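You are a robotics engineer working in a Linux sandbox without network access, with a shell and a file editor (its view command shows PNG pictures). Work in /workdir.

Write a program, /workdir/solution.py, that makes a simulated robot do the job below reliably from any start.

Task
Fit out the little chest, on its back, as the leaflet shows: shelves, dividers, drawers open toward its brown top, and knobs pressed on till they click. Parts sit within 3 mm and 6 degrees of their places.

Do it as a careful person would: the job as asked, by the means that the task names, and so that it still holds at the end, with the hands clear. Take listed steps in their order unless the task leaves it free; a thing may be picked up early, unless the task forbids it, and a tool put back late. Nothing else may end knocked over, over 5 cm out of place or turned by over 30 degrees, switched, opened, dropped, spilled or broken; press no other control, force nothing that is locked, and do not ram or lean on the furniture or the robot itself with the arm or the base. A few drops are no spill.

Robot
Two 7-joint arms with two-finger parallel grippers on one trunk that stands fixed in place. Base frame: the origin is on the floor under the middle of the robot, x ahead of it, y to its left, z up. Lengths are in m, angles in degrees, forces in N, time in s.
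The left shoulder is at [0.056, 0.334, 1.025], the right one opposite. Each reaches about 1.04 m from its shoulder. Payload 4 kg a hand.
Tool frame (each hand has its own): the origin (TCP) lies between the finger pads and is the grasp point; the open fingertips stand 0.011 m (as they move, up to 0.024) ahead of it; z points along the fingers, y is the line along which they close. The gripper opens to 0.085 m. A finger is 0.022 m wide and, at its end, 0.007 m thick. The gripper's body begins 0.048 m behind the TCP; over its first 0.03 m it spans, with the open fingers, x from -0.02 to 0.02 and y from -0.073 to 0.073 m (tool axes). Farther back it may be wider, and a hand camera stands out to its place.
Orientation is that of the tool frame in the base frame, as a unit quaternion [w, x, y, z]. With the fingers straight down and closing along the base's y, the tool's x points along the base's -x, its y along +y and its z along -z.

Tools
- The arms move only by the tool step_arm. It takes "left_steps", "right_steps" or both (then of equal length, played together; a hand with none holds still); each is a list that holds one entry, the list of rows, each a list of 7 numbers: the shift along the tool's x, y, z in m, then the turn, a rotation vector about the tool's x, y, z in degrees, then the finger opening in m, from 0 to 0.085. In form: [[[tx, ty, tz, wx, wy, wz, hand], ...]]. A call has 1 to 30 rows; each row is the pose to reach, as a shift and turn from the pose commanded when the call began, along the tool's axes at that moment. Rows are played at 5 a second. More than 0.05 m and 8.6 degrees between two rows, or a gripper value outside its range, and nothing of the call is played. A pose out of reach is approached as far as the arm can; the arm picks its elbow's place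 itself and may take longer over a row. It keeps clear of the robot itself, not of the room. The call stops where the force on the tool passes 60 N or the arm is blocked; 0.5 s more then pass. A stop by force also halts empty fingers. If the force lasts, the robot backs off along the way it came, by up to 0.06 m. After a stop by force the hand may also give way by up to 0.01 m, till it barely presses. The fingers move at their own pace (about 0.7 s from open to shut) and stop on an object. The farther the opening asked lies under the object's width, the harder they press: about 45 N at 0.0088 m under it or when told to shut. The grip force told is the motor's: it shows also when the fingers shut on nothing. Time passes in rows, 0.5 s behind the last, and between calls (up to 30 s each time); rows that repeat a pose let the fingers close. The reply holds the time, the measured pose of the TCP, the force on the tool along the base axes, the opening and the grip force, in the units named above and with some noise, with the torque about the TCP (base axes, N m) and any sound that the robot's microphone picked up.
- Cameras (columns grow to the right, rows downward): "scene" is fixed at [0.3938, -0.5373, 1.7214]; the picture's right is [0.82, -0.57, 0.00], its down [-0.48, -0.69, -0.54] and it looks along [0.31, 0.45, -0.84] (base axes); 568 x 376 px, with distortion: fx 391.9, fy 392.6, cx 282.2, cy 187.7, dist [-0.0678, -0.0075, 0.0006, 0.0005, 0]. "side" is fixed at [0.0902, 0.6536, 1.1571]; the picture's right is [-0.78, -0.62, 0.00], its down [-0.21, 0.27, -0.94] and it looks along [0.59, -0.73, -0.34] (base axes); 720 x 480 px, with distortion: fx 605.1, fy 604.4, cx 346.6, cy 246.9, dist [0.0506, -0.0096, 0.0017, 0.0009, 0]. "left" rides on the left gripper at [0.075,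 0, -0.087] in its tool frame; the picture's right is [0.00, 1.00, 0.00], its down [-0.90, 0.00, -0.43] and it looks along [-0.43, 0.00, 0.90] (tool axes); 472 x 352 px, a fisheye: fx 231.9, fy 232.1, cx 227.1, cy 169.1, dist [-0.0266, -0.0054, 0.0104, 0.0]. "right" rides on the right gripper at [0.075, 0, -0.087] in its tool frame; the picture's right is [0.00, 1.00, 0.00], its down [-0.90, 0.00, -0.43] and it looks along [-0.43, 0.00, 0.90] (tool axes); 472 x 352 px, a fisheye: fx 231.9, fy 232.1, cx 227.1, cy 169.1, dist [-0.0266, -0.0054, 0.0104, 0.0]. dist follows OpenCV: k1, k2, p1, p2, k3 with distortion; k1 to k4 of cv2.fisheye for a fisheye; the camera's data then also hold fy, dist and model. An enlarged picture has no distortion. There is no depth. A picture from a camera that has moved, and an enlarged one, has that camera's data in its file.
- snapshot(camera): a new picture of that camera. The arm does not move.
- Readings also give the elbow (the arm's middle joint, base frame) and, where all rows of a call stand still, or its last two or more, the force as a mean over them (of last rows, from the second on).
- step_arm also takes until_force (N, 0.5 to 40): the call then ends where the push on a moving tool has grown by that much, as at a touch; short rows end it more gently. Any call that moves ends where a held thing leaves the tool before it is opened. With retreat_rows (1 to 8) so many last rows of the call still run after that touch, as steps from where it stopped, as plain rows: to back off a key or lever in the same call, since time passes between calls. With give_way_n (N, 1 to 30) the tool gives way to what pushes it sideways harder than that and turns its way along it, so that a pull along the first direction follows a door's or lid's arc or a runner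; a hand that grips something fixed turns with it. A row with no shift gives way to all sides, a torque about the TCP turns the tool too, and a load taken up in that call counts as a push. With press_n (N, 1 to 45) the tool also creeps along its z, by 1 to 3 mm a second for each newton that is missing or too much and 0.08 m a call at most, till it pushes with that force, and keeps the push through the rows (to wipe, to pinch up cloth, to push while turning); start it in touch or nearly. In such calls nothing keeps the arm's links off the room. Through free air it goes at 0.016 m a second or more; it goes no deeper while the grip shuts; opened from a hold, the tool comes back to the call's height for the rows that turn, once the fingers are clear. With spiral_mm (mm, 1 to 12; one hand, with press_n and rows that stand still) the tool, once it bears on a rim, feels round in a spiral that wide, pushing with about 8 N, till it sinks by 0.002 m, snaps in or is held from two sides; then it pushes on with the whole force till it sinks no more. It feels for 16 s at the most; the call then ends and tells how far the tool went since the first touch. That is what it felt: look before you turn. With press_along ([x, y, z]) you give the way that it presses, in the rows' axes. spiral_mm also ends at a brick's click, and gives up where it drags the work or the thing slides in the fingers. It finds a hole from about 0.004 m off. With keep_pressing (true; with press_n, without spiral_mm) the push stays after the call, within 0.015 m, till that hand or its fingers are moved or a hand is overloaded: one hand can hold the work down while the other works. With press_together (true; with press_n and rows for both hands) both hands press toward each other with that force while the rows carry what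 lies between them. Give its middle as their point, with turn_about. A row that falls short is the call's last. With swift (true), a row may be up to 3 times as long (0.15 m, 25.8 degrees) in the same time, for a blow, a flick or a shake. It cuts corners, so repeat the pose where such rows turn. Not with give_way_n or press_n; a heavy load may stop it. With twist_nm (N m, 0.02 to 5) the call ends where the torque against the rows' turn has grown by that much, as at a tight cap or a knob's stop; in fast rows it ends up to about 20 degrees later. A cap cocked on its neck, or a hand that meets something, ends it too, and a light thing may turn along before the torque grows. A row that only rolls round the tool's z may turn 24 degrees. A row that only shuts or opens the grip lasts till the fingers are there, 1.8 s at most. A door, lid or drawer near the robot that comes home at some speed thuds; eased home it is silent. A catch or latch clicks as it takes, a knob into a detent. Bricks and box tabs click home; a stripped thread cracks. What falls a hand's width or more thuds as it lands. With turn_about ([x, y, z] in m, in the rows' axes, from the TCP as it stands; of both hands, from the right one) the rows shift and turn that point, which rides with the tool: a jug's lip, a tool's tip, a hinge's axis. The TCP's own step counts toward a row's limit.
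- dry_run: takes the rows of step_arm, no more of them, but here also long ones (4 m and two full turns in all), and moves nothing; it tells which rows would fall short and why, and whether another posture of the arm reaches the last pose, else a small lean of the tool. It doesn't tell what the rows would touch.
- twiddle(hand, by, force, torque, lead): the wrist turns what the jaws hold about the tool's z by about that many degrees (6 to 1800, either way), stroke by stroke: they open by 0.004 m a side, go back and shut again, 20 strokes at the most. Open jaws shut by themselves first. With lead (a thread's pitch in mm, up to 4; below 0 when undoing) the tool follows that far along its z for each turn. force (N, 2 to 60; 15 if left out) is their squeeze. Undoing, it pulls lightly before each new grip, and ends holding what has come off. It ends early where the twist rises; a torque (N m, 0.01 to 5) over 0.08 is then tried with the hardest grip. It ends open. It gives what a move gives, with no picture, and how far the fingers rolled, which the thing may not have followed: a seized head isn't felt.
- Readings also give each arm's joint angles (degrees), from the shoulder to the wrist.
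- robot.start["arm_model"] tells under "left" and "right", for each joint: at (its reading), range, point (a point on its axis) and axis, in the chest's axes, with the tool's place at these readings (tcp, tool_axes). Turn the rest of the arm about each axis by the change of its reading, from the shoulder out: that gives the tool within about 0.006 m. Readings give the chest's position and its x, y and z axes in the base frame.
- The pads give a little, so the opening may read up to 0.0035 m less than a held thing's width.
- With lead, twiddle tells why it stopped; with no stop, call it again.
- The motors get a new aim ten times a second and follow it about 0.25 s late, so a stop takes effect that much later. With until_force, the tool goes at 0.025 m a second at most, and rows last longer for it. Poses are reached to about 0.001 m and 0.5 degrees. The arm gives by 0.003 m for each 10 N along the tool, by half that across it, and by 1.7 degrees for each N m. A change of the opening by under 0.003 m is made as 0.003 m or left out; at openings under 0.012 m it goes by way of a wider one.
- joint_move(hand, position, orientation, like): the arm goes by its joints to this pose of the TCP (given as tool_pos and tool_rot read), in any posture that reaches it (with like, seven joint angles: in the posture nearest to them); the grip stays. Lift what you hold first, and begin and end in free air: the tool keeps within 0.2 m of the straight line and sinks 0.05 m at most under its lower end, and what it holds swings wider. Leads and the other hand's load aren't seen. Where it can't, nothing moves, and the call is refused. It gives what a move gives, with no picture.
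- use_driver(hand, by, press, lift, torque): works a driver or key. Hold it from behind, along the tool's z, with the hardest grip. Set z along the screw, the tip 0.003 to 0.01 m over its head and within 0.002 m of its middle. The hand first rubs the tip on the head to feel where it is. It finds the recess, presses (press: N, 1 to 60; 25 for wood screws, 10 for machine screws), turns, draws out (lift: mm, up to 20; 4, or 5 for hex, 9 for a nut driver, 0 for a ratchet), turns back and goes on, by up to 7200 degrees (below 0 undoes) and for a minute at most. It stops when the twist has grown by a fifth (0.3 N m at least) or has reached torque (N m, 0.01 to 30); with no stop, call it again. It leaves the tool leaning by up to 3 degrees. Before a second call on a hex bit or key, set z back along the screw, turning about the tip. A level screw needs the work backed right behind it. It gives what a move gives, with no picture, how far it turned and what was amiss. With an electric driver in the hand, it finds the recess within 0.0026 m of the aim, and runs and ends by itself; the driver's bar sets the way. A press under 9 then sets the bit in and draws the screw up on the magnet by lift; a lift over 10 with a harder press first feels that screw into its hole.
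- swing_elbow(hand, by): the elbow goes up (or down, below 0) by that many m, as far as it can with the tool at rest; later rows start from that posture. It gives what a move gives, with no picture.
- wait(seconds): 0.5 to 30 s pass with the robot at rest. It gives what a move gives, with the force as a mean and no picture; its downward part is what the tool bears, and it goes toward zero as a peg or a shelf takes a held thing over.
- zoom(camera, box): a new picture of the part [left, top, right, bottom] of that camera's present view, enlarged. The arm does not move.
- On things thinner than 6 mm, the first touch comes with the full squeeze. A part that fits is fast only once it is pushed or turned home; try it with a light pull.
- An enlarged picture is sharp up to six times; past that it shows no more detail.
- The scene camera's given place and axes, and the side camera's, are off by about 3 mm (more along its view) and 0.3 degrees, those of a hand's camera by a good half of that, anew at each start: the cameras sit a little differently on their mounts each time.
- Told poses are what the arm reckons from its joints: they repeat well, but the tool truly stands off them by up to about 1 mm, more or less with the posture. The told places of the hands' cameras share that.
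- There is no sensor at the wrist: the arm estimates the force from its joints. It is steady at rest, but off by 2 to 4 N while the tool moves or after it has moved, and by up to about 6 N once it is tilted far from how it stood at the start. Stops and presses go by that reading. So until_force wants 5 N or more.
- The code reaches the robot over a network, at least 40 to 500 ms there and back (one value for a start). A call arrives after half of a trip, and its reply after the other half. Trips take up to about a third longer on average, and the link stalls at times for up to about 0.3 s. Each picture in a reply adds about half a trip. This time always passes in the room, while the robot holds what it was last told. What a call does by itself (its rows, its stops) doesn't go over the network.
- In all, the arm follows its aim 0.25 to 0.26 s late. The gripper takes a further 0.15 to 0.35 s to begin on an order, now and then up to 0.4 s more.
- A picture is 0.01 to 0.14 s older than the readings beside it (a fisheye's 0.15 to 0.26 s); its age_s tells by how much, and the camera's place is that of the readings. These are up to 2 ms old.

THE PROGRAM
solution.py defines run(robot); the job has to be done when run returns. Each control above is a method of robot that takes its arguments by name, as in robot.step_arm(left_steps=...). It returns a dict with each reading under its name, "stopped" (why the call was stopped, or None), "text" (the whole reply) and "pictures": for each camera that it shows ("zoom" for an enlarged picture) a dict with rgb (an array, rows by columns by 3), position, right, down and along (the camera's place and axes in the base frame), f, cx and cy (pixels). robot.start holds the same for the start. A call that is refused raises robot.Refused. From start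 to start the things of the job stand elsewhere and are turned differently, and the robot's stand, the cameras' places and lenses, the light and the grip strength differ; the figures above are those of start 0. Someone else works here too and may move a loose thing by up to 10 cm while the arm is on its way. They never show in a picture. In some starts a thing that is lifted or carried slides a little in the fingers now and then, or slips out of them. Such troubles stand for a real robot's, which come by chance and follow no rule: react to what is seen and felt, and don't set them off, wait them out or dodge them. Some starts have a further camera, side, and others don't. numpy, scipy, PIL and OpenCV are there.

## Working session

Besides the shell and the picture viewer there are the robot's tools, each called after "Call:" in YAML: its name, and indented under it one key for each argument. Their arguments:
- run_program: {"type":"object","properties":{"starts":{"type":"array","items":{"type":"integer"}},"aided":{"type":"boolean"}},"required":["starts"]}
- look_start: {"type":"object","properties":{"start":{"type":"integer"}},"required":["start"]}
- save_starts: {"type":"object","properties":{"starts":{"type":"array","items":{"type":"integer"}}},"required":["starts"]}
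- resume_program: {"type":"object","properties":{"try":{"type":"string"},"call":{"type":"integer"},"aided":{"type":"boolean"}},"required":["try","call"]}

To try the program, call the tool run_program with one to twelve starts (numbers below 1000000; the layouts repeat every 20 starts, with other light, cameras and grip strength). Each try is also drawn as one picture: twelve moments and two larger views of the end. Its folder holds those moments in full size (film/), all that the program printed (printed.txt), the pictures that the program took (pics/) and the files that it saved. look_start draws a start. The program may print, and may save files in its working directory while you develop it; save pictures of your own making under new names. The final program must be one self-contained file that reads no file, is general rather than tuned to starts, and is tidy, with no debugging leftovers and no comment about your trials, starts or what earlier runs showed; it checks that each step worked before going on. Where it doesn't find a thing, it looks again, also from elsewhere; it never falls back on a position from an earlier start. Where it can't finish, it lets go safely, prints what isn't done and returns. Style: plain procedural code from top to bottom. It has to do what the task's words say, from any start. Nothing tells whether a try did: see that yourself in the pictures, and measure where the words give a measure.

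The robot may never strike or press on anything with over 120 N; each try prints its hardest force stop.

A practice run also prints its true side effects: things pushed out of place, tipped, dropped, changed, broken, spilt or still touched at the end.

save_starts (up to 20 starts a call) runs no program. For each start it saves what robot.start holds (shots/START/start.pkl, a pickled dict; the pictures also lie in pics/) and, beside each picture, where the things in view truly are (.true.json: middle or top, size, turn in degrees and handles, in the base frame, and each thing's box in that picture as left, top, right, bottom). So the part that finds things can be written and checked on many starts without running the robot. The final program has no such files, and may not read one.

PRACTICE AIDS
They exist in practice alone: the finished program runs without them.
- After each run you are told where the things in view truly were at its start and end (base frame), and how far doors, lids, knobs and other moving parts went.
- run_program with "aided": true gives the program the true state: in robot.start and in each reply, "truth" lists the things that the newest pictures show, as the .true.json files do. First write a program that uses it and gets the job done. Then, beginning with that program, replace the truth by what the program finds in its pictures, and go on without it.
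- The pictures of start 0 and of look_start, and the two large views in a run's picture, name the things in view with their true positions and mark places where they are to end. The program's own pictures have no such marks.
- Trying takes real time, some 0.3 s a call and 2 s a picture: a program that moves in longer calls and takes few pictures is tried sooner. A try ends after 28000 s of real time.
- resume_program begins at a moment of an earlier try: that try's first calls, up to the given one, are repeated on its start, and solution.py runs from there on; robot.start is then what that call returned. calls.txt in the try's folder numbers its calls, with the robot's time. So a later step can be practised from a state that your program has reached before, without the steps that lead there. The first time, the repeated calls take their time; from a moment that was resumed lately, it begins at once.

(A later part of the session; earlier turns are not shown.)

```bash
cd /workdir; ls -l --time-style=full-iso runs/*/film.png | tail -4; cut -c1-210 runs/*start11/printed.txt | grep -v view
```

```text
-rw-r--r-- 1 agent agent 1642177 1970-01-01 00:00:00.000000000 +0000 runs/006_start11/film.png
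-rw-r--r-- 1 agent agent 1476999 1970-01-01 00:00:00.000000000 +0000 runs/006_start12/film.png
-rw-r--r-- 1 agent agent 1510447 1970-01-01 00:00:00.000000000 +0000 runs/006_start16/film.png
-rw-r--r-- 1 agent agent 1571872 1970-01-01 00:00:00.000000000 +0000 runs/006_start17/film.png
[   3.6 c  0.1]    . r n15 [ 0.576 -0.347  1.09 ] err [0.7 0.1 0.2] 0.2 F [0.1, 1.8, -0.5] w85.3 q [-18, 78, -5, 69, 98] ey-0.39   
[   6.0 c  0.1]    . l n0 [0.469 0.274 1.08 ] err [-0.1 -0.2  0.1] 0.0 F [-1.0, 0.1, -1.1] w85.3 q [-29, 83, 8, 82, 164] ey0.36  {'swing': 1} ['left hand out of reach, approached as far as the arm can: row 1']
[   8.3 c  0.1]    . l n8 [0.586 0.066 1.094] err [-0.1 -0.1 -0.2] 0.2 F [-2.6, 1.5, -1.7] w85.3 q [-26, 58, 6, 78, 119] ey0.30   
[  15.2 c  0.2]    . l n30 [0.626 0.016 1.012] err [1.  0.9 0.7] 0.4 F [-2.0, -0.1, -3.5] w85.3 q [20, 51, -4, 77, -60] ey0.14   
[  18.2 c  0.2]    . l n12 [ 0.637 -0.001  0.986] err [0.3 0.2 0.1] 0.1 F [-1.7, 0.3, -1.8] w85.3 q [34, 46, -10, 79, -118] ey0.09   
[  20.6 c  0.2]    . l n7 [0.648 0.196 0.99 ] err [-0.1  0.1  0.6] 0.2 F [-1.4, 0.7, -2.5] w85.3 q [36, 54, 3, 83, -91] ey0.12   
[  25.3 c  0.3]    . l n19 [0.644 0.086 0.991] err [ 0.2 -0.1  0. ] 0.1 F [-2.3, 0.2, -2.6] w85.3 q [-3, 58, -2, 71, 24] ey0.25   
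[  28.4 c  0.3]    . l n11 [0.578 0.354 1.002] err [-0.6  0.4  0.3] 0.2 F [-0.4, -0.5, -0.5] w85.3 q [6, 100, -21, 42, 6] ey0.35   
[  32.2 c  0.4]    . l n14 [0.419 0.37  1.041] err [-0.7  0.1  0.8] 0.2 F [-0.7, -0.8, -3.2] w85.3 q [-4, 98, 0, 73, 85] ey0.35   
[  38.0 c  0.4]    . r n26 [0.626 0.088 0.987] err [0.3 0.2 0.1] 0.2 F [1.2, 0.9, 0.0] w85.3 q [21, 35, -2, 82, -114] ey-0.07   
[  41.1 c  0.5]    . r n11 [ 0.655 -0.151  1.059] err [-0.   0.4  0.1] 0.1 F [-0.7, 0.9, -0.3] w85.3 q [13, 52, 15, 82, -37] ey-0.18   
[  44.0 c  0.5]    . r n10 [0.644 0.014 0.992] err [-0.  -0.6 -0. ] 0.3 F [-0.8, 0.4, 0.1] w85.3 q [-8, 44, 4, 78, 13] ey-0.20   
[  48.0 c  0.6]    . r n15 [ 0.643 -0.301  1.071] err [-0.2 -0.3 -0.6] 0.2 F [-0.3, 0.8, 0.7] w85.3 q [11, 72, -9, 65, -42] ey-0.31   
[  48.0 c  0.6] red little drawer 1
[  51.7 c  0.7]    . r n14 [ 0.586 -0.378  0.931] err [-0.4 -0.1 -0. ] 0.2 F [0.0, -0.6, 1.1] w85.3 q [23, 107, -35, 31, -92] ey-0.32   
[  51.7 c  0.7] red little drawer -1
[  57.5 c  0.7]    . r n24 [ 0.64  -0.383  0.935] err [-0.2 -0.  -0.1] 0.2 F [2.1, 1.1, 2.1] w85.3 q [0, 29, 6, 109, 18] ey-0.35   
[  57.5 c  0.8] yellow little drawer 1
[  60.2 c  0.8]    . l n8 [0.576 0.196 0.933] err [ 0.  -0.4 -0.7] 0.3 F [-2.7, -0.3, -2.7] w85.3 q [0, 41, 4, 106, 46] ey0.24   
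[  60.2 c  0.8] yellow little drawer -1
[  66.5 c  0.9]    . l n27 [0.5   0.202 0.933] err [-0.1  0.4 -0.1] 0.2 F [-0.1, -1.2, -2.5] w85.3 q [24, 118, -41, 32, -74] ey0.28   
[  66.5 c  0.9] blue little drawer 1
[  72.9 c  1.0]    . l n27 [0.42  0.37  1.041] err [0.  0.4 0.7] 0.1 F [-2.2, -2.0, 0.1] w85.3 q [8, 98, -1, 73, 88] ey0.33   
[  75.5 c  1.0]    . r n10 [ 0.662 -0.075  0.92 ] err [-0.1  0.4  0. ] 0.3 F [1.0, 0.1, 0.2] w85.3 q [5, 42, 26, 85, 3] ey-0.11   
[  75.5 c  1.0] blue little drawer -1
[  79.7 c  1.1]    . r n16 [ 0.657 -0.162  0.919] err [ 0.2  0.2 -0. ] 0.1 F [1.1, 0.0, 1.5] w85.3 q [-12, 85, -25, 41, -17] ey-0.35   
[  79.7 c  1.1] green little drawer 1
[  82.2 c  1.2]    . r n8 [ 0.619 -0.303  0.946] err [-0.3  0.1  0.6] 0.1 F [-0.9, 2.7, -0.4] w85.3 q [-13, 37, -3, 105, 1] ey-0.39   
[  82.2 c  1.2] green little drawer -1
[  87.2 c  1.2]    . r n20 [ 0.548 -0.264  0.945] err [ 0.4 -0.6  0.2] 0.2 F [0.2, 0.7, 1.0] w85.3 q [-27, 107, 43, 42, 65] ey-0.34   
[  87.2 c  1.2] pink little drawer 1
[  89.3 c  1.3]    . r n6 [ 0.668 -0.267  0.93 ] err [ 0.   0.3 -0.2] 0.1 F [0.5, 0.8, 1.9] w85.3 q [-50, 93, 34, 32, 91] ey-0.48   
[  89.3 c  1.3] pink little drawer -1
[  92.1 c  1.4]    . r n0 [ 0.668 -0.267  0.929] err [ 0.3  0.3 -0.2] 0.2 F [0.3, -0.6, 0.6] w85.3 q [-19, 94, -8, 27, 127] ey-0.39  {'swing': 1} ['right hand out of reach, approached as far as the arm can: row
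[  96.3 c  1.4]    . r n18 [ 0.693 -0.212  0.95 ] err [ 0.1  0.4 -0.4] 0.4 F [-0.2, 2.5, 0.2] w85.3 q [18, 43, -14, 86, 10] ey-0.24   
[  96.3 c  1.4] purple little drawer 1
[  99.5 c  1.4]    . r n11 [ 0.778 -0.195  0.964] err [-0.6 -0.4 -0.1] 0.1 F [-0.7, 0.5, 0.1] w85.3 q [19, 59, -41, 59, -28] ey-0.28   
[  99.5 c  1.5] purple little drawer -1
[ 103.7 c  1.5]    . r n16 [ 0.767 -0.088  0.958] err [-0.3 -0.3 -0.6] 0.1 F [0.1, -1.4, 0.3] w85.3 q [29, 32, 2, 76, 7] ey-0.11   
[ 103.7 c  1.5] knob
[ 107.9 c  1.6]    . r n16 [ 0.739 -0.27   0.857] err [-0.3  0.   0.1] 0.5 F [-1.3, 1.0, 1.5] w85.3 q [40, 76, -27, 40, -54] ey-0.16   
[ 107.9 c  1.6] knob
[ 110.2 c  1.7]    . r n0 [ 0.739 -0.27   0.857] err [-0.3 -0.5  0.5] 0.2 F [1.2, 1.4, 0.4] w85.3 q [17, 75, 2, 37, -74] ey-0.23  {'swing': 1} ['right hand out of reach, approached as far as the arm can: row 1'
[ 111.7 c  1.7]    . r n4 [ 0.777 -0.268  0.856] err [ 0.3  0.5 -0.3] 0.3 F [-0.1, 0.4, 0.9] w85.3 q [7, 70, 2, 36, -57] ey-0.27   
```

```bash
cd /workdir && ls && cat src/a_head.py
```

```text
base0.py
base1.py
fitchest.py
mont.py
ov.py
pics
room.py
runs
shots
solution.py
src
start0
truth.py
v
vt.py
"""Fit out the little chest as its leaflet shows: shelves, dividers, drawers, knobs.

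Poses are 4 x 4 matrices in the base frame, lengths are in m, angles in degrees.
The chest's frame lies in the middle of its rim, x toward the brown top, z up.
A part's frame lies in its middle, z up as it sits in the chest; a drawer is open toward its +y.
"""
from types import SimpleNamespace

import cv2
import numpy as np
from scipy.spatial.transform import Rotation

X, Y, Z = np.eye(3)
HANDS = ("left", "right")

# The arms and hands.
UPPER_ARM, FOREARM, WRIST, STRETCH = 0.4208, 0.3144, 0.3095, 0.718
FULL_OPEN = 0.085
DOWN = np.diag([-1.0, 1.0, -1.0])

# The chest (half sizes) and the surfaces under it, from its rim.
INNER, OUTER, GROOVE_END, GROOVE, DEPTH = (0.0705, 0.081), (0.0815, 0.092), 0.086, 0.0034, 0.050
MAT_Z, TABLE_Z = -0.0615, -0.0705
MAT = ((-0.156, -0.42), (0.164, 0.42))
BENCH = ((-0.19, -0.60), (0.35, 0.50))
NOMINAL_RIM = 0.83

# The parts, and the leaflet's steps: kind, colour, size, place in the chest.
PLATE, WALL, PEG_RADIUS, PEG_HEIGHT = 0.010, 0.004, 0.003, 0.008
HEAD_RADIUS, HEAD_HEIGHT, STEM_RADIUS = 0.009, 0.007, 0.0073
SHELF, DIVIDER, KNOB = (0.169, 0.006, 0.050), (0.042, 0.006, 0.056), (0.018, 0.018, 0.018)
SHELF_PLACES = [(0.0245, 0.0), (-0.0245, 0.0)]
DIVIDER_PLACES = [(0.049, -0.028), (0.049, 0.028), (0.0, 0.0)]
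DRAWER_STEPS = [
    [("red", 0.049, (0.049, 0.056)), ("yellow", 0.049, (0.049, 0.0)), ("blue", 0.049, (0.049, -0.056))],
    [("green", 0.077, (0.0, 0.042)), ("pink", 0.077, (0.0, -0.042)), ("purple", 0.159, (-0.049, 0.0))],
]

S = SimpleNamespace()


# ---------------------------------------------------------------- geometry

def unit(v):
    return v / np.maximum(np.linalg.norm(v, axis=-1, keepdims=True), 1e-12)


def dot(a, b):
    return (a * b).sum(-1)


def turn(vector):
    """Rotation matrices for rotation vectors in degrees."""
    vector = np.asarray(vector, float)
    return Rotation.from_rotvec(vector.reshape(-1, 3), degrees=True).as_matrix().reshape(vector.shape + (3,))


def turn_of(R):
    """Rotation vectors in degrees for rotation matrices."""
    return Rotation.from_matrix(R.reshape(-1, 3, 3)).as_rotvec(degrees=True).reshape(R.shape[:-1])


def about(axis, angles):
    return turn(np.multiply.outer(angles, axis))


def frame(position=(0, 0, 0), R=np.eye(3)):
    position = np.asarray(position, float)
    T = np.zeros(np.broadcast_shapes(position.shape[:-1], R.shape[:-2]) + (4, 4))
    T[..., :3, :3], T[..., :3, 3], T[..., 3, 3] = R, position, 1
    return T


def inverse(T):
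    R = np.swapaxes(T[..., :3, :3], -1, -2)
    return frame(-(R @ T[..., :3, 3:])[..., 0], R)


def carry(T, points):
    """Points given in the frame T, in the frame that T is given in."""
    return points @ np.swapaxes(T[..., :3, :3], -1, -2) + T[..., None, :3, 3]


def shifted(T, by):
    return frame(T[..., :3, 3] + by, T[..., :3, :3])


def raised(T, by):
    return shifted(T, np.multiply.outer(by, Z))


def turned(T, vector, centre):
    R = turn(vector)
    return frame(centre + (R @ (T[..., :3, 3] - centre)[..., None])[..., 0], R @ T[..., :3, :3])


def apart(A, B):
    """Distance and angle between poses."""
    trace = (A[..., :3, :3] * B[..., :3, :3]).sum((-1, -2))
    return np.linalg.norm(A[..., :3, 3] - B[..., :3, 3], axis=-1), np.degrees(np.arccos(np.clip((trace - 1) / 2, -1, 1)))


def between(A, B, share):
    share = np.asarray(share, float)[..., None]
    R = turn(share * turn_of(B[:3, :3] @ A[:3, :3].T)) @ A[:3, :3]
    return frame(A[:3, 3] + share * (B[:3, 3] - A[:3, 3]), R)


def grid(*ranges):
    return np.stack(np.meshgrid(*ranges, indexing="ij"), -1).reshape(-1, len(ranges))


def box(low, high, T=np.eye(4)):
    """A box as its pose and half sizes."""
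    low, high = np.array(low, float), np.array(high, float)
    return T @ frame((low + high) / 2), np.abs(high - low) / 2


def skin(boxes, spacing):
    """Points on the surface of boxes."""
    points = []
    for T, half in boxes:
        inside = grid(*[np.linspace(-h, h, int(np.ceil(2 * h / spacing)) + 1) for h in half])
        points.append(carry(T, inside[(np.abs(inside) > half - 1e-9).any(1)]))
    return np.concatenate(points)


def gap(points, boxes, most=0.05):
    """The least distance of each cloud of points (..., n, 3) from the boxes, negative inside."""
    least = np.full(points.shape[:-2], most)
    if not points.size:
        return least
    low, high = points.min(-2), points.max(-2)
    for T, half in boxes:
        reach = np.abs(T[:3, :3]) @ half + most
        near = ((low < T[:3, 3] + reach) & (high > T[:3, 3] - reach)).all(-1)
        if near.any():
            out = np.abs((points[near] - T[:3, 3]) @ T[:3, :3]) - half
            distance = np.sqrt((np.maximum(out, 0) ** 2).sum(-1)) + np.minimum(out.max(-1), 0)
            least[near] = np.minimum(least[near], distance.min(-1))
    return least


def hidden(eye, points, boxes, grow=0.0):
    """Which points the boxes hide from the eye."""
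    covered = np.zeros(points.shape[:-1], bool)
    for T, half in boxes:
        start, ray = (eye - T[:3, 3]) @ T[:3, :3], (points - eye) @ T[:3, :3]
        ray = np.where(np.abs(ray) < 1e-9, 1e-9, ray)
        a, b = (-half - grow - start) / ray, (half + grow - start) / ray
        enter, leave = np.minimum(a, b).max(-1), np.maximum(a, b).min(-1)
        covered |= (enter < leave) & (enter > 0) & (enter < 0.99)
    return covered


# ---------------------------------------------------------------- what stands in the way

def fingertip(opening):
    """How far the fingertips stand ahead of the TCP."""
    return np.sqrt(0.05715 ** 2 - (opening / 2 - 0.0054) ** 2) - 0.0325


def finger_boxes(opening):
    tip, inner = fingertip(opening), opening / 2
    return [box((-0.011, side * inner, tip - 0.038), (0.011, side * (inner + thick), tip - short))
            for side in (-1, 1) for thick, short in ((0.0075, 0), (0.014, 0.014))]


def body_boxes(opening):
    tip, inner = fingertip(opening), opening / 2
    boxes = [box((-0.02, -0.04, -0.08), (0.02, 0.04, -0.048)),
             box((-0.04, -0.042, -0.16), (0.04, 0.042, -0.08)),
             box((-0.057, -0.02, -0.122), (-0.04, 0.02, -0.082)),
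             box((0.04, -0.047, -0.166), (0.08, 0.047, -0.136))]
    for side in (-1, 1):
        boxes.append(box((-0.02, side * (inner + 0.002), tip - 0.058), (0.02, side * min(inner + 0.033, 0.073), tip - 0.038)))
        boxes.append(box((-0.02, side * 0.005, -0.08), (0.02, side * min(inner + 0.058, 0.073), tip - 0.058)))
    return boxes


def hand_points(opening):
    """Points on the hand, its camera and the wrist, in the tool's frame."""
    camera = box((0.066, -0.016, -0.116), (0.099, 0.016, -0.08))
    wrist = box((-0.04, -0.04, -0.35), (0.04, 0.04, -0.19))
    return np.concatenate([skin(finger_boxes(opening), 0.012), skin(body_boxes(opening) + [camera], 0.04),
                           skin([wrist], 0.08)])


def chest_boxes(T):
    """The chest's walls, back, brown top and feet, and the battens that hold it."""
    boxes = [box((-OUTER[0], -OUTER[1], MAT_Z), (OUTER[0], OUTER[1], -DEPTH), T),
             box((OUTER[0], -0.098, MAT_Z), (OUTER[0] + 0.007, 0.098, 0.002), T),
             box((-0.096, -0.052, MAT_Z), (0.102, 0.052, MAT_Z + 0.012), T),
             box((-0.05, -0.106, MAT_Z), (0.05, 0.106, MAT_Z + 0.012), T)]
    for side in (-1, 1):
        boxes.append(box((side * INNER[0], -OUTER[1], MAT_Z), (side * OUTER[0], OUTER[1], 0), T))
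        boxes.append(box((-OUTER[0], side * INNER[1], MAT_Z), (OUTER[0], side * OUTER[1], 0), T))
        boxes.append(box((-0.104, side * 0.06, MAT_Z), (-OUTER[0], side * 0.084, -0.004), T))
    return boxes


def ground_boxes():
    return [box(MAT[0] + (TABLE_Z,), MAT[1] + (MAT_Z,), S.bench), box((-0.18, -0.62, -0.2), (0.6, 1.0, TABLE_Z), S.bench)]


def room_boxes():
    """The leaflet, the oven, the crockery and the wall round the bench."""
    easel = S.bench @ frame((0.21, 0, TABLE_Z), about(Y, 33))
    return [box((0, -0.1, 0), (0.1, 0.335, 0.32), easel),
            box((0.33, -0.48, TABLE_Z), (0.7, -0.11, 0.19), S.bench),
            box((0.23, 0.335, TABLE_Z), (0.7, 0.9, 0.03), S.bench),
            box((-1.0, -0.9, -0.8), (1.0, -0.615, 1.0), S.bench)]


def part_boxes(part, pose):
    boxes = [(pose, part.half)]
    if part.kind == "drawer":
        top = part.half[2]
        boxes.append(box((-PEG_RADIUS, -PEG_RADIUS, top), (PEG_RADIUS, PEG_RADIUS, top + PEG_HEIGHT), pose))
    return boxes


def loose_boxes(but=None):
    held = [load.part for load in S.load.values() if load]
    return [b for part in S.parts if part.pose is not None and part is not but and not any(part is h for h in held)
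            for b in part_boxes(part, part.pose)]


def obstacles(but=None):
    """Everything that stands on the bench, without the bench itself."""
    if S.chest is None:
        return []
    return chest_boxes(S.chest) + room_boxes() + S.racks + loose_boxes(but)


# ---------------------------------------------------------------- the arms

def posture(hand, T):
    """Stretch, forearm direction and wrist angles of the arm at tool poses, with the elbow up."""
    arm = T[..., :3, 3] - WRIST * T[..., :3, 2] - S.shoulder[hand]
    stretch = np.linalg.norm(arm, axis=-1)
    way = unit(arm)
    up = unit(Z - way * way[..., 2:])
    along = np.minimum((stretch ** 2 + UPPER_ARM ** 2 - FOREARM ** 2) / (2 * stretch), UPPER_ARM)
    height = np.sqrt(np.maximum(UPPER_ARM ** 2 - along ** 2, 0))
    forearm = unit(arm - way * along[..., None] - up * height[..., None])
    across = np.cross(way, up)
    bend = np.degrees(np.arccos(np.clip(dot(forearm, T[..., :3, 2]), -1, 1)))
    twist = np.degrees(np.arctan2(dot(across, T[..., :3, 2]), dot(np.cross(forearm, across), T[..., :3, 2])))
    roll = np.degrees(np.arctan2(dot(forearm, T[..., :3, 1]), dot(forearm, T[..., :3, 0])))
    return SimpleNamespace(stretch=stretch, forearm=forearm, bend=bend, twist=twist, roll=roll)


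def strain(hand, T):
    """How awkward tool poses are for the arm; infinite where it can't take them."""
    arm = posture(hand, T)
    lean = np.degrees(np.arccos(np.clip(-T[..., 2, 2], -1, 1)))
    possible = ((arm.stretch > 0.3) & (arm.stretch < STRETCH) & (arm.bend > 22) & (arm.bend < 111)
                & (np.abs(arm.twist) < 100) & (np.abs(arm.roll) < 152) & (lean < 72))
    cost = (lean / 35) ** 2 + (arm.roll / 150) ** 4 + np.maximum(arm.stretch - 0.69, 0) * 20 + np.maximum(40 - arm.bend, 0) / 20
    return np.where(possible, cost, np.inf)


def within_reach(hand, poses):
    """The poses, with the tool leaning outward where the arm is too short for them."""
    for _ in range(4):
        excess = np.maximum(posture(hand, poses).stretch - STRETCH - 0.002, 0)
        axis = unit(np.cross(poses[..., :3, 2], poses[..., :3, 3] - S.shoulder[hand]))
        poses = turned(poses, axis * np.degrees(excess / WRIST)[..., None], poses[..., :3, 3])
    return poses


def tool(hand):
    w, x, y, z = S.reading[hand + "_tool_rot"]
    return frame(S.reading[hand + "_tool_pos"], Rotation.from_quat([x, y, z, w]).as_matrix())


def straight(start, goal, step=0.04, swing=7.5):
    distance, angle = apart(start, goal)
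    count = int(max(distance / step, angle / swing)) + 1
    return list(between(start, goal, np.arange(1, count + 1) / count))


def sweep(hand, start, goal):
    """A dense way between two poses on which the wrist turns the way round that its joint allows."""
    share = np.linspace(0, 1, 80)[:, None]
    z = unit(start[:3, 2] + share * (goal[:3, 2] - start[:3, 2]))
    poses = frame(start[:3, 3] + share * (goal[:3, 3] - start[:3, 3]), np.stack([z, z, z], -1))
    forearm = posture(hand, poses).forearm
    first, last = posture(hand, start).roll, posture(hand, goal).roll
    roll = np.radians(first + share * (last - first))
    outward = unit(forearm - z * dot(forearm, z)[:, None])
    x = outward * np.cos(roll) - np.cross(z, outward) * np.sin(roll)
    return frame(poses[:, :3, 3], np.stack([x, np.cross(z, x), z], -1))


def thinned(poses):
    """As few of the dense poses as the limits of a row allow."""
    kept = [poses[0]]
    for before, pose in zip(poses, poses[1:]):
        distance, angle = apart(kept[-1], pose)
        if (distance > 0.046 or angle > 8.0) and apart(kept[-1], before)[0] + apart(kept[-1], before)[1] > 1e-3:
            kept += straight(kept[-1], before, 0.047, 8.2)
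    return kept[1:] + straight(kept[-1], poses[-1], 0.047, 8.2)


def play(hand, poses, opening=None, touching=False, **options):
    """Move the tool through the poses; False if the arm was stopped on the way."""
    if opening is not None:
        S.opening[hand] = float(np.clip(opening, 0, FULL_OPEN))
    for first in range(0, len(poses), 30):
        steps = inverse(S.aim[hand]) @ np.array(poses[first:first + 30])
        rows = np.c_[steps[:, :3, 3], turn_of(steps[:, :3, :3]), np.full(len(steps), S.opening[hand])]
        S.reading = S.robot.step_arm(**{hand + "_steps": [rows.tolist()]}, **options)
        aim = poses[first:first + 30][-1]
        distance, angle = apart(aim, tool(hand))
        log_move(hand, aim, len(rows), touching, options)  #DBG
        if S.reading["stopped"]:
            S.aim[hand] = tool(hand)
            return False
        if touching:
            S.aim[hand] = aim
        else:
            S.aim[hand] = between(aim, tool(hand), 0.35 if distance < 0.0016 and angle < 0.8 else 1.0)
            if distance > 0.01 or angle > 5:
                return False
    return True


def move(hand, goal, opening=None, step=0.04, rest=0, **options):
    """Move the tool in a straight line and stay there for some rows."""
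    return play(hand, straight(S.aim[hand], goal, step) + [goal] * rest, opening, **options)


def grip(hand, opening, touching=True):
    """Set the fingers' opening and tell the width that they reached."""
    play(hand, [S.aim[hand]], opening, touching)
    return S.reading[hand + "_grip_width"]


def route(hand, goal, opening):
    """Poses up, across and down to the goal, crossing just high enough to clear everything."""
    start, load = S.aim[hand], S.load[hand]
    points = hand_points(max(opening, S.reading[hand + "_grip_width"]))
    if load:
        points = np.concatenate([points, carry(load.hold, skin([(np.eye(4), load.part.half)], 0.02))])
    boxes = obstacles() + (ground_boxes() if S.chest is not None else [])
    low = min(start[2, 3], goal[2, 3])
    best = None
    for height in low + np.arange(0, 0.22, 0.015):
        first, last = raised(start, max(height - start[2, 3], 0)), raised(goal, max(height - goal[2, 3], 0))
        across = within_reach(hand, sweep(hand, first, last))
        room = gap(carry(across[::3], points), boxes).min()
        if best is None or room > best[0] + 0.002:
            best = room, first, across, last
        if room > 0.016:
            break
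    _, first, across, last = best
    up, down = (within_reach(hand, between(a, b, np.linspace(0, 1, 12))) for a, b in ((start, first), (last, goal)))
    rows = thinned(np.concatenate([[start], up])) if first[2, 3] > start[2, 3] else []
    rows += thinned(np.concatenate([rows[-1:] or [start], across]))
    if last[2, 3] > goal[2, 3]:
        rows += thinned(np.concatenate([rows[-1:], down]))
    return rows


def lift_elbow(hand):
    """Keep the elbow up, away from the wall and the trunk."""
    wrist = S.aim[hand][:3, 3] - WRIST * S.aim[hand][:3, 2]
    sideways = unit(np.cross(Z, wrist - S.shoulder[hand]))
    if abs(dot(np.array(S.reading[hand + "_elbow"]) - S.shoulder[hand], sideways)) > 0.09:
        S.reading = S.robot.swing_elbow(hand=hand, by=0.1)
        log_move(hand, S.aim[hand], 0, False, {"swing": 1})  #DBG
        S.aim[hand] = tool(hand)


def rest_pose(hand):
    side = 1 if hand == "left" else -1
    return frame((0.42, side * 0.37, 1.04), about(Z, side * 100) @ DOWN)


def make_room(hand, goal):
    """Send the other arm to its own side if it is near the way."""
    other = HANDS[hand == "left"]
    side = 1 if other == "left" else -1
    own = max(side * S.aim[hand][1, 3], side * goal[1, 3], side * (goal[1, 3] - WRIST * goal[1, 2]))
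    theirs = min(side * S.aim[other][1, 3], side * (S.aim[other][1, 3] - WRIST * S.aim[other][1, 2]))
    if theirs - own < 0.27 and apart(S.aim[other], rest_pose(other))[0] > 0.02:
        play(other, route(other, rest_pose(other), S.opening[other]))


def travel(hand, goal, opening=None, rest=1):
    """Take the tool to a pose in free air; False if it didn't get there."""
    make_room(hand, goal)
    for _ in range(3):
        lift_elbow(hand)
        rows = route(hand, goal, S.opening[hand] if opening is None else opening)
        if play(hand, rows + rows[-1:] * rest, opening):
            return True
        if S.load[hand] and not holding(hand):
            return False
    return False


def holding(hand):
    """Whether the fingers still have their load between them."""
    load = S.load[hand]
    return load is not None and abs(S.reading[hand + "_grip_width"] - load.width) < 0.004


def wake(robot):
    S.robot, S.reading = robot, robot.start
    S.aim = {hand: tool(hand) for hand in HANDS}
    S.opening = {hand: FULL_OPEN for hand in HANDS}
    S.load = {hand: None for hand in HANDS}
    trunk = np.array(robot.start["chest position"])
    S.shoulder = {hand: trunk + robot.start["arm_model"][hand]["point"][1] for hand in HANDS}
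    S.lens = {hand: robot.start["pictures"][hand] for hand in HANDS}
    S.mount = {hand: inverse(tool(hand)) @ told_camera(S.lens[hand]) for hand in HANDS}
    S.mount_error = {hand: np.eye(4) for hand in HANDS}
    S.balance = {hand: np.ones(3) for hand in HANDS}
    S.chest, S.bench, S.parts, S.racks = None, None, [], []


# ---------------------------------------------------------------- taking pictures

def told_camera(picture):
    u, _, v = np.linalg.svd(np.array([picture["right"], picture["down"], picture["along"]]).T)
    return frame(picture["position"], u @ v)


def picture(hand, points):
    """An enlarged picture from a hand's camera that takes in the points."""
    lens = S.lens[hand]
    local = carry(inverse(tool(hand) @ S.mount[hand]), np.asarray(points))
    radius = np.maximum(np.hypot(local[:, 0], local[:, 1]), 1e-9)
    pixels = local[:, :2] * (lens["f"] * np.arctan2(radius, local[:, 2]) / radius)[:, None] + (lens["cx"], lens["cy"])
    rows, columns = lens["rgb"].shape[:2]
    limit = 0.72 * lens["f"]
    least, most = (max(lens["cx"] - limit, 0), 0), (min(lens["cx"] + limit, columns - 1), min(lens["cy"] + 0.62 * lens["f"], rows - 1))
    low = np.clip(pixels.min(0), least, np.subtract(most, 60))
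    high = np.clip(pixels.max(0), low + 60, most)
    shot = S.robot.zoom(camera=hand, box=[int(v) for v in (*low, *high)])["pictures"]["zoom"]
    view = SimpleNamespace(hand=hand, rgb=np.asarray(shot["rgb"]), told=told_camera(shot), f=shot["f"], tool=tool(hand),
                           centre=np.array([shot["cx"], shot["cy"]]), opening=S.reading[hand + "_grip_width"], maps={})
    log_view(view)  #DBG
    return view


def ball(centre, radius):
    return np.asarray(centre) + radius * unit(grid(*[(-1.0, 0.0, 1.0)] * 3))


def lookout(hands, point, distance, toward=Z, roll=None):
    """A hand and its pose from which the camera sees the point from about the direction given."""
    angles = grid(np.arange(0, 360, 15), np.arange(-40, 61, 10), (-30, -15, 0, 15, 30))
    R = about(Z, angles[:, 0]) @ DOWN @ about(X, angles[:, 2]) @ about(Y, angles[:, 1])
    boxes = obstacles() + (ground_boxes() if S.chest is not None else [])
    best = None
    for hand in hands:
        sight = R @ S.mount[hand][:3, :3] @ unit(np.array([0, -0.25, 1]))
        poses = frame(point - distance * sight - R @ S.mount[hand][:3, 3], R)
        wrist = posture(hand, poses).roll
        effort = np.maximum(np.abs(wrist - posture(hand, S.aim[hand]).roll) / 200, apart(poses, S.aim[hand])[0])
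        cost = 0.3 * strain(hand, poses) + effort + (np.degrees(np.arccos(np.clip(-sight @ unit(toward), -1, 1))) / 14) ** 2
        if roll is not None:
            cost += ((wrist - roll) / 25) ** 2
        order = np.argsort(cost)[:120]
        eyes = (poses[order] @ S.mount[hand])[:, :3, 3]
        walls = [b for b in boxes if gap(point[None], [b]) > 0.025]
        cost = cost[order] + 4 * np.array([hidden(eye, point, walls) for eye in eyes])
        cost[gap(carry(poses[order], hand_points(FULL_OPEN)), boxes) < 0.025] = np.inf
        if np.isfinite(cost.min()) and (best is None or cost.min() < best[0]):
            best = cost.min(), hand, poses[order[cost.argmin()]]
    return best and best[1:]


def look(hands, point, radius, distance, toward=Z, roll=None):
    """Go and take a picture of the point's surroundings; None if no hand can."""
    for scale in (1.0, 1.3, 1.7):
        found = lookout([hand for hand in hands if not S.load[hand]], point, distance * scale, toward, roll)
        if found:
            travel(*found, opening=FULL_OPEN, rest=2)
            return picture(found[0], ball(point, radius))
    return None
```

```bash
cd /workdir && cat src/z_debug.py && cat vt.py mont.py truth.py room.py && ls runs runs/006_start17 runs/006_start17/pics | head -100 && tail -60 solution.py
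```

```text
# ---- development aids
import pickle, time
np.set_printoptions(suppress=True, linewidth=220)
VIEWS = []
CPU = [time.process_time()]
def log(*a):
    print("[%6.1f c%5.1f]" % (S.reading.get("time", 0) if hasattr(S, "reading") else 0, time.process_time() - CPU[0]), *a, flush=True)
def pstr(T):
    return "None" if T is None else "%s %s" % (np.round(T[:3, 3] * 1000, 1), np.round(Rotation.from_matrix(T[:3, :3]).as_euler("xyz", degrees=True), 1))
def log_move(hand, aim, n, touching, options):
    r = S.reading; T = tool(hand)
    extra = [l for l in r["text"].split("\n") if not l.startswith(("left_", "right_", "time", "chest", "left joints", "right joints", "stops so"))]
    q = r[hand + "_joint angles"]
    log("   .", hand[0], "n%d" % n, np.round(T[:3, 3], 3), "err", np.round((T[:3, 3] - aim[:3, 3]) * 1000, 1), "%.1f" % apart(T, aim)[1], "F", r[hand + "_force"],
        "w%.1f" % (1000 * r[hand + "_grip_width"]), "q", [int(q[i]) for i in (2, 3, 4, 5, 6)], "ey%.2f" % r[hand + "_elbow"][1], "T" if touching else "", options or "", extra or "")
def log_view(view):
    view.n = len(VIEWS)
    VIEWS.append(dict({k: v for k, v in vars(view).items() if k not in ("maps", "rgb")}))
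    log("   . view", view.n, view.hand, "f%.0f" % view.f)
    with open("views.pkl", "wb") as f:
        pickle.dump(dict(views=VIEWS, mount=S.mount, shoulder=S.shoulder, mount_error=S.mount_error, balance=S.balance, chest=S.chest), f)
import numpy as np, cv2, json, glob
from scipy.spatial.transform import Rotation as Rot
from scipy.optimize import least_squares
from scipy.ndimage import map_coordinates, gaussian_filter
def load(f):
    p=json.load(open(f[:-4]+'.json')); p={k:(np.array(v) if isinstance(v,list) else v) for k,v in p.items()}
    p['rgb']=cv2.imread(f)[:,:,::-1].copy(); return p
def axes(p):
    A=np.array([p['right'],p['down'],p['along']]); u,s,v=np.linalg.svd(A); return u@v
def proj(p,P,c=None):
    X=(np.atleast_2d(P)-p['position'])@axes(p).T
    if c is not None: X=(X-c[:3])@Rot.from_rotvec(c[3:6]).as_matrix()
    x=X[:,:2]/X[:,2:]
    if p.get('model')=='fisheye':
        r=np.hypot(X[:,0],X[:,1]); th=np.arctan2(r,X[:,2]); k=p['dist']; t2=th*th
        x=X[:,:2]*(th*(1+k[0]*t2+k[1]*t2**2+k[2]*t2**3+k[3]*t2**4)/r)[:,None]
    elif p.get('model')=='radial':
        k=p['dist']; r2=(x*x).sum(1); x=x*(1+k[0]*r2+k[1]*r2*r2)[:,None]
    return x*[p['f'],p.get('fy',p['f'])]+[p['cx'],p['cy']]
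def ray(p,u):
    x=(np.array(u,float)-[p['cx'],p['cy']])/[p['f'],p.get('fy',p['f'])]
    if p.get('model')=='fisheye': x=cv2.fisheye.undistortPoints(x.reshape(1,1,2),np.eye(3),p['dist']).ravel()
    elif p.get('model')=='radial': x=cv2.undistortPoints(x.reshape(1,1,2),np.eye(3),p['dist']).ravel()
    d=np.array([x[0],x[1],1])@axes(p); return d/np.linalg.norm(d)
def tri(obs):
    A=np.zeros((3,3));b=np.zeros(3)
    for p,u in obs:
        d=ray(p,u);M=np.eye(3)-np.outer(d,d);A+=M;b+=M@p['position']
    return np.linalg.solve(A,b)
def onz(p,u,z):
    d=ray(p,u); return p['position']+d*(z-p['position'][2])/d[2]
import cv2, sys, numpy as np
def mont(files,out,cols=3,scale=1.0,label=True):
    ims=[]
    for f in files:
        im=cv2.imread(f) if isinstance(f,str) else f
        im=cv2.resize(im,None,fx=scale,fy=scale,interpolation=cv2.INTER_CUBIC)
        if label and isinstance(f,str): cv2.putText(im,f.split('/')[-1][:-4],(4,14),0,0.5,(0,255,255),1)
        ims.append(im)
    H=max(i.shape[0] for i in ims);W=max(i.shape[1] for i in ims)
    rows=(len(ims)+cols-1)//cols
    o=np.zeros((rows*H,cols*W,3),np.uint8)
    for k,i in enumerate(ims): o[k//cols*H:k//cols*H+i.shape[0],k%cols*W:k%cols*W+i.shape[1]]=i
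    cv2.imwrite(out,o)
if __name__=='__main__':
    mont(sys.argv[4:],sys.argv[1],int(sys.argv[2]),float(sys.argv[3]))
import json,glob,sys,pickle
def truth(i):
    seen={}
    for f in sorted(glob.glob(f'/workdir/shots/{i}/pics/*.true.json')):
        for t in json.load(open(f))['things']:
            seen[(t['name'],tuple(t['centre']))]=t
    return list(seen.values())
if __name__=='__main__':
    for i in range(20):
        d=pickle.load(open(f'shots/{i}/start.pkl','rb'))
        T=truth(i)
        print('==',i,list(d['pictures']),d['left_tool_pos'],d['right_tool_pos'],d['chest position'])
        s=''
        for t in sorted(T,key=lambda t:t['name']):
            n=t['name'].replace(' little drawer','').replace('chest ','').replace('drawer ','')
            s+=f"{n[:4]}({t['centre'][0]:.3f},{t['centre'][1]:.3f},{t['centre'][2]:.3f},{t['yaw']:.0f}) " if n!='knob' else f"k({t['centre'][0]:.2f},{t['centre'][1]:.2f},{t['centre'][2]:.3f}) "
        print(s)
from vt import *
from truth import truth
from mont import mont
def cen(i):
    d=[t['centre'] for t in truth(i) if t['name']=='chest divider']
    return np.array([d[0][0]-0.0093,min(x[1] for x in d)-0.145,0])
def box(lo,hi):
    c=np.array([[x,y,z] for x in(lo[0],hi[0]) for y in(lo[1],hi[1]) for z in(lo[2],hi[2])])
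    return [c[[0,1,3,2]],c[[4,5,7,6]],c[[0,1,5,4]],c[[2,3,7,6]]]
if __name__=='__main__':
    polys=[np.array([[-.155,-.42,.769],[.195,-.42,.769],[.195,.42,.769],[-.155,.42,.769]]),
       np.array([[.215,-.11,.76],[.215,.31,.76],[.34,.31,1.03],[.34,-.11,1.03]]),
       np.array([[-.18,-.56,.76],[.5,-.56,.76],[.5,.7,.76],[-.18,.7,.76]])]+box([.33,-.5,.76],[.6,-.1,1.0])
    ims=[]
    for i,c in((11,'scene'),(4,'scene'),(1,'scene'),(7,'scene')):
        p=load(f'shots/{i}/pics/000_{c}.png');S=1.7
        im=cv2.resize(p['rgb'][:,:,::-1],None,fx=S,fy=S,interpolation=cv2.INTER_CUBIC)
        for Q in polys:
            Q=np.concatenate([np.linspace(a,b,10) for a,b in zip(Q,np.roll(Q,-1,0))])
            u=(proj(p,Q+cen(i))+.5)*S-.5
            cv2.polylines(im,[np.round(u*16).astype(np.int32)],True,(0,0,255),1,cv2.LINE_AA,4)
        ims.append(im)
    mont(ims,'v/a.png',2)
runs:
002_start0
003_start6
004_start6
005_start6
006_start11
006_start12
006_start16
006_start17

runs/006_start17:
calls.txt
film
film.png
pics
printed.txt
solution.py
views.pkl

runs/006_start17/pics:
000_left.json
000_left.png
000_right.json
000_right.png
000_scene.json
000_scene.png
000_side.json
000_side.png
004_zoom.json
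004_zoom.png
006_zoom.json
006_zoom.png
011_zoom.json
011_zoom.png
014_zoom.json
014_zoom.png
016_zoom.json
016_zoom.png
019_zoom.json
019_zoom.png
022_zoom.json
022_zoom.png
024_zoom.json
024_zoom.png
027_zoom.json
027_zoom.png
029_zoom.json
029_zoom.png
032_zoom.json
032_zoom.png
034_zoom.json
034_zoom.png
037_zoom.json
037_zoom.png
041_zoom.json
041_zoom.png
045_zoom.json
045_zoom.png
047_zoom.json
047_zoom.png
051_zoom.json
051_zoom.png
054_zoom.json
054_zoom.png
056_zoom.json
056_zoom.png
059_zoom.json
059_zoom.png
062_zoom.json
062_zoom.png
064_zoom.json
064_zoom.png
067_zoom.json
067_zoom.png
070_zoom.json
070_zoom.png

def look(hands, point, radius, distance, toward=Z, roll=None):
    """Go and take a picture of the point's surroundings; None if no hand can."""
    for scale in (1.0, 1.3, 1.7):
        found = lookout([hand for hand in hands if not S.load[hand]], point, distance * scale, toward, roll)
        if found:
            travel(*found, opening=FULL_OPEN, rest=2)
            return picture(found[0], ball(point, radius))
    return None


# ---- development aids
import pickle, time
np.set_printoptions(suppress=True, linewidth=220)
VIEWS = []
CPU = [time.process_time()]
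def log(*a):
    print("[%6.1f c%5.1f]" % (S.reading.get("time", 0) if hasattr(S, "reading") else 0, time.process_time() - CPU[0]), *a, flush=True)
def pstr(T):
    return "None" if T is None else "%s %s" % (np.round(T[:3, 3] * 1000, 1), np.round(Rotation.from_matrix(T[:3, :3]).as_euler("xyz", degrees=True), 1))
def log_move(hand, aim, n, touching, options):
    r = S.reading; T = tool(hand)
    extra = [l for l in r["text"].split("\n") if not l.startswith(("left_", "right_", "time", "chest", "left joints", "right joints", "stops so"))]
    q = r[hand + "_joint angles"]
    log("   .", hand[0], "n%d" % n, np.round(T[:3, 3], 3), "err", np.round((T[:3, 3] - aim[:3, 3]) * 1000, 1), "%.1f" % apart(T, aim)[1], "F", r[hand + "_force"],
        "w%.1f" % (1000 * r[hand + "_grip_width"]), "q", [int(q[i]) for i in (2, 3, 4, 5, 6)], "ey%.2f" % r[hand + "_elbow"][1], "T" if touching else "", options or "", extra or "")
def log_view(view):
    view.n = len(VIEWS)
    VIEWS.append(dict({k: v for k, v in vars(view).items() if k not in ("maps", "rgb")}))
    log("   . view", view.n, view.hand, "f%.0f" % view.f)
    with open("views.pkl", "wb") as f:
        pickle.dump(dict(views=VIEWS, mount=S.mount, shoulder=S.shoulder, mount_error=S.mount_error, balance=S.balance, chest=S.chest), f)
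def run(robot):
    wake(robot)
    T=robot.start['truth']; T=T['things'] if isinstance(T,dict) else T
    d=[t['centre'] for t in T if t['name']=='chest divider']
    C=frame((d[0][0]-0.0093,min(x[1] for x in d)-0.145,0.8305))
    at=lambda *p: carry(C,np.array([p]))[0]
    look(['right'],np.array([0.66,-0.30,0.78]),0.27,0.42,unit(np.array([-.3,0,1])))
    look(['left'],np.array([0.63,0.0,0.80]),0.24,0.40,unit(np.array([-.3,0.1,1])))
    S.chest=S.bench=C
    look(['left'],at(0,0,-.01),0.13,0.27,roll=130)
    look(['left'],at(0,0.27,-.05),0.2,0.34,unit(np.array([-.1,-.35,1])))
    look(['left'],at(0,0,-.01),0.13,0.27,roll=-20)
    look(['left'],at(0,0.27,-.05),0.2,0.34,unit(np.array([-.3,.3,1])))
    look(['right'],at(0,0,-.01),0.13,0.27,roll=-130)
    look(['right'],at(0.05,-0.3,-.05),0.26,0.40,unit(np.array([0,.3,1])))
    look(['right'],at(0,0,-.01),0.13,0.27,roll=20)
    look(['right'],at(0.05,-0.33,-.05),0.26,0.40,unit(np.array([-.15,-.25,1])))
    for t in T:
        if 'little' in t['name']:
            S.parts.append(SimpleNamespace(kind='drawer',half=np.array(t['size'])/2,pose=frame(t['centre'],about(Z,t['yaw']))))
    for t in T:
        p=np.array(t['centre']); h=['left' if p[1]>C[1,3] else 'right']
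        if 'little' in t['name']:
            y=about(Z,t['yaw'])@Y
            for s in (1,-1):
                log(t['name'],s); look(h,p,max(t['size'])/2+0.04,0.2+t['size'][0]/2,unit(Z+0.7*s*y))
        if 'knob' in t['name'] and (t['tilt'] or p[2]<0.775 or p[1]<C[1,3]):
            log('knob'); look(h,p,0.04,0.19,unit(Z-0.4*X))
```

```bash
cd /workdir && python3 mont.py v/a.png 4 0.85 $(ls runs/006_start17/pics/*zoom.png | head -12) && python3 mont.py v/b.png 4 0.85 $(ls runs/006_start17/pics/*zoom.png | tail -12)
```

```text
(no output)
```

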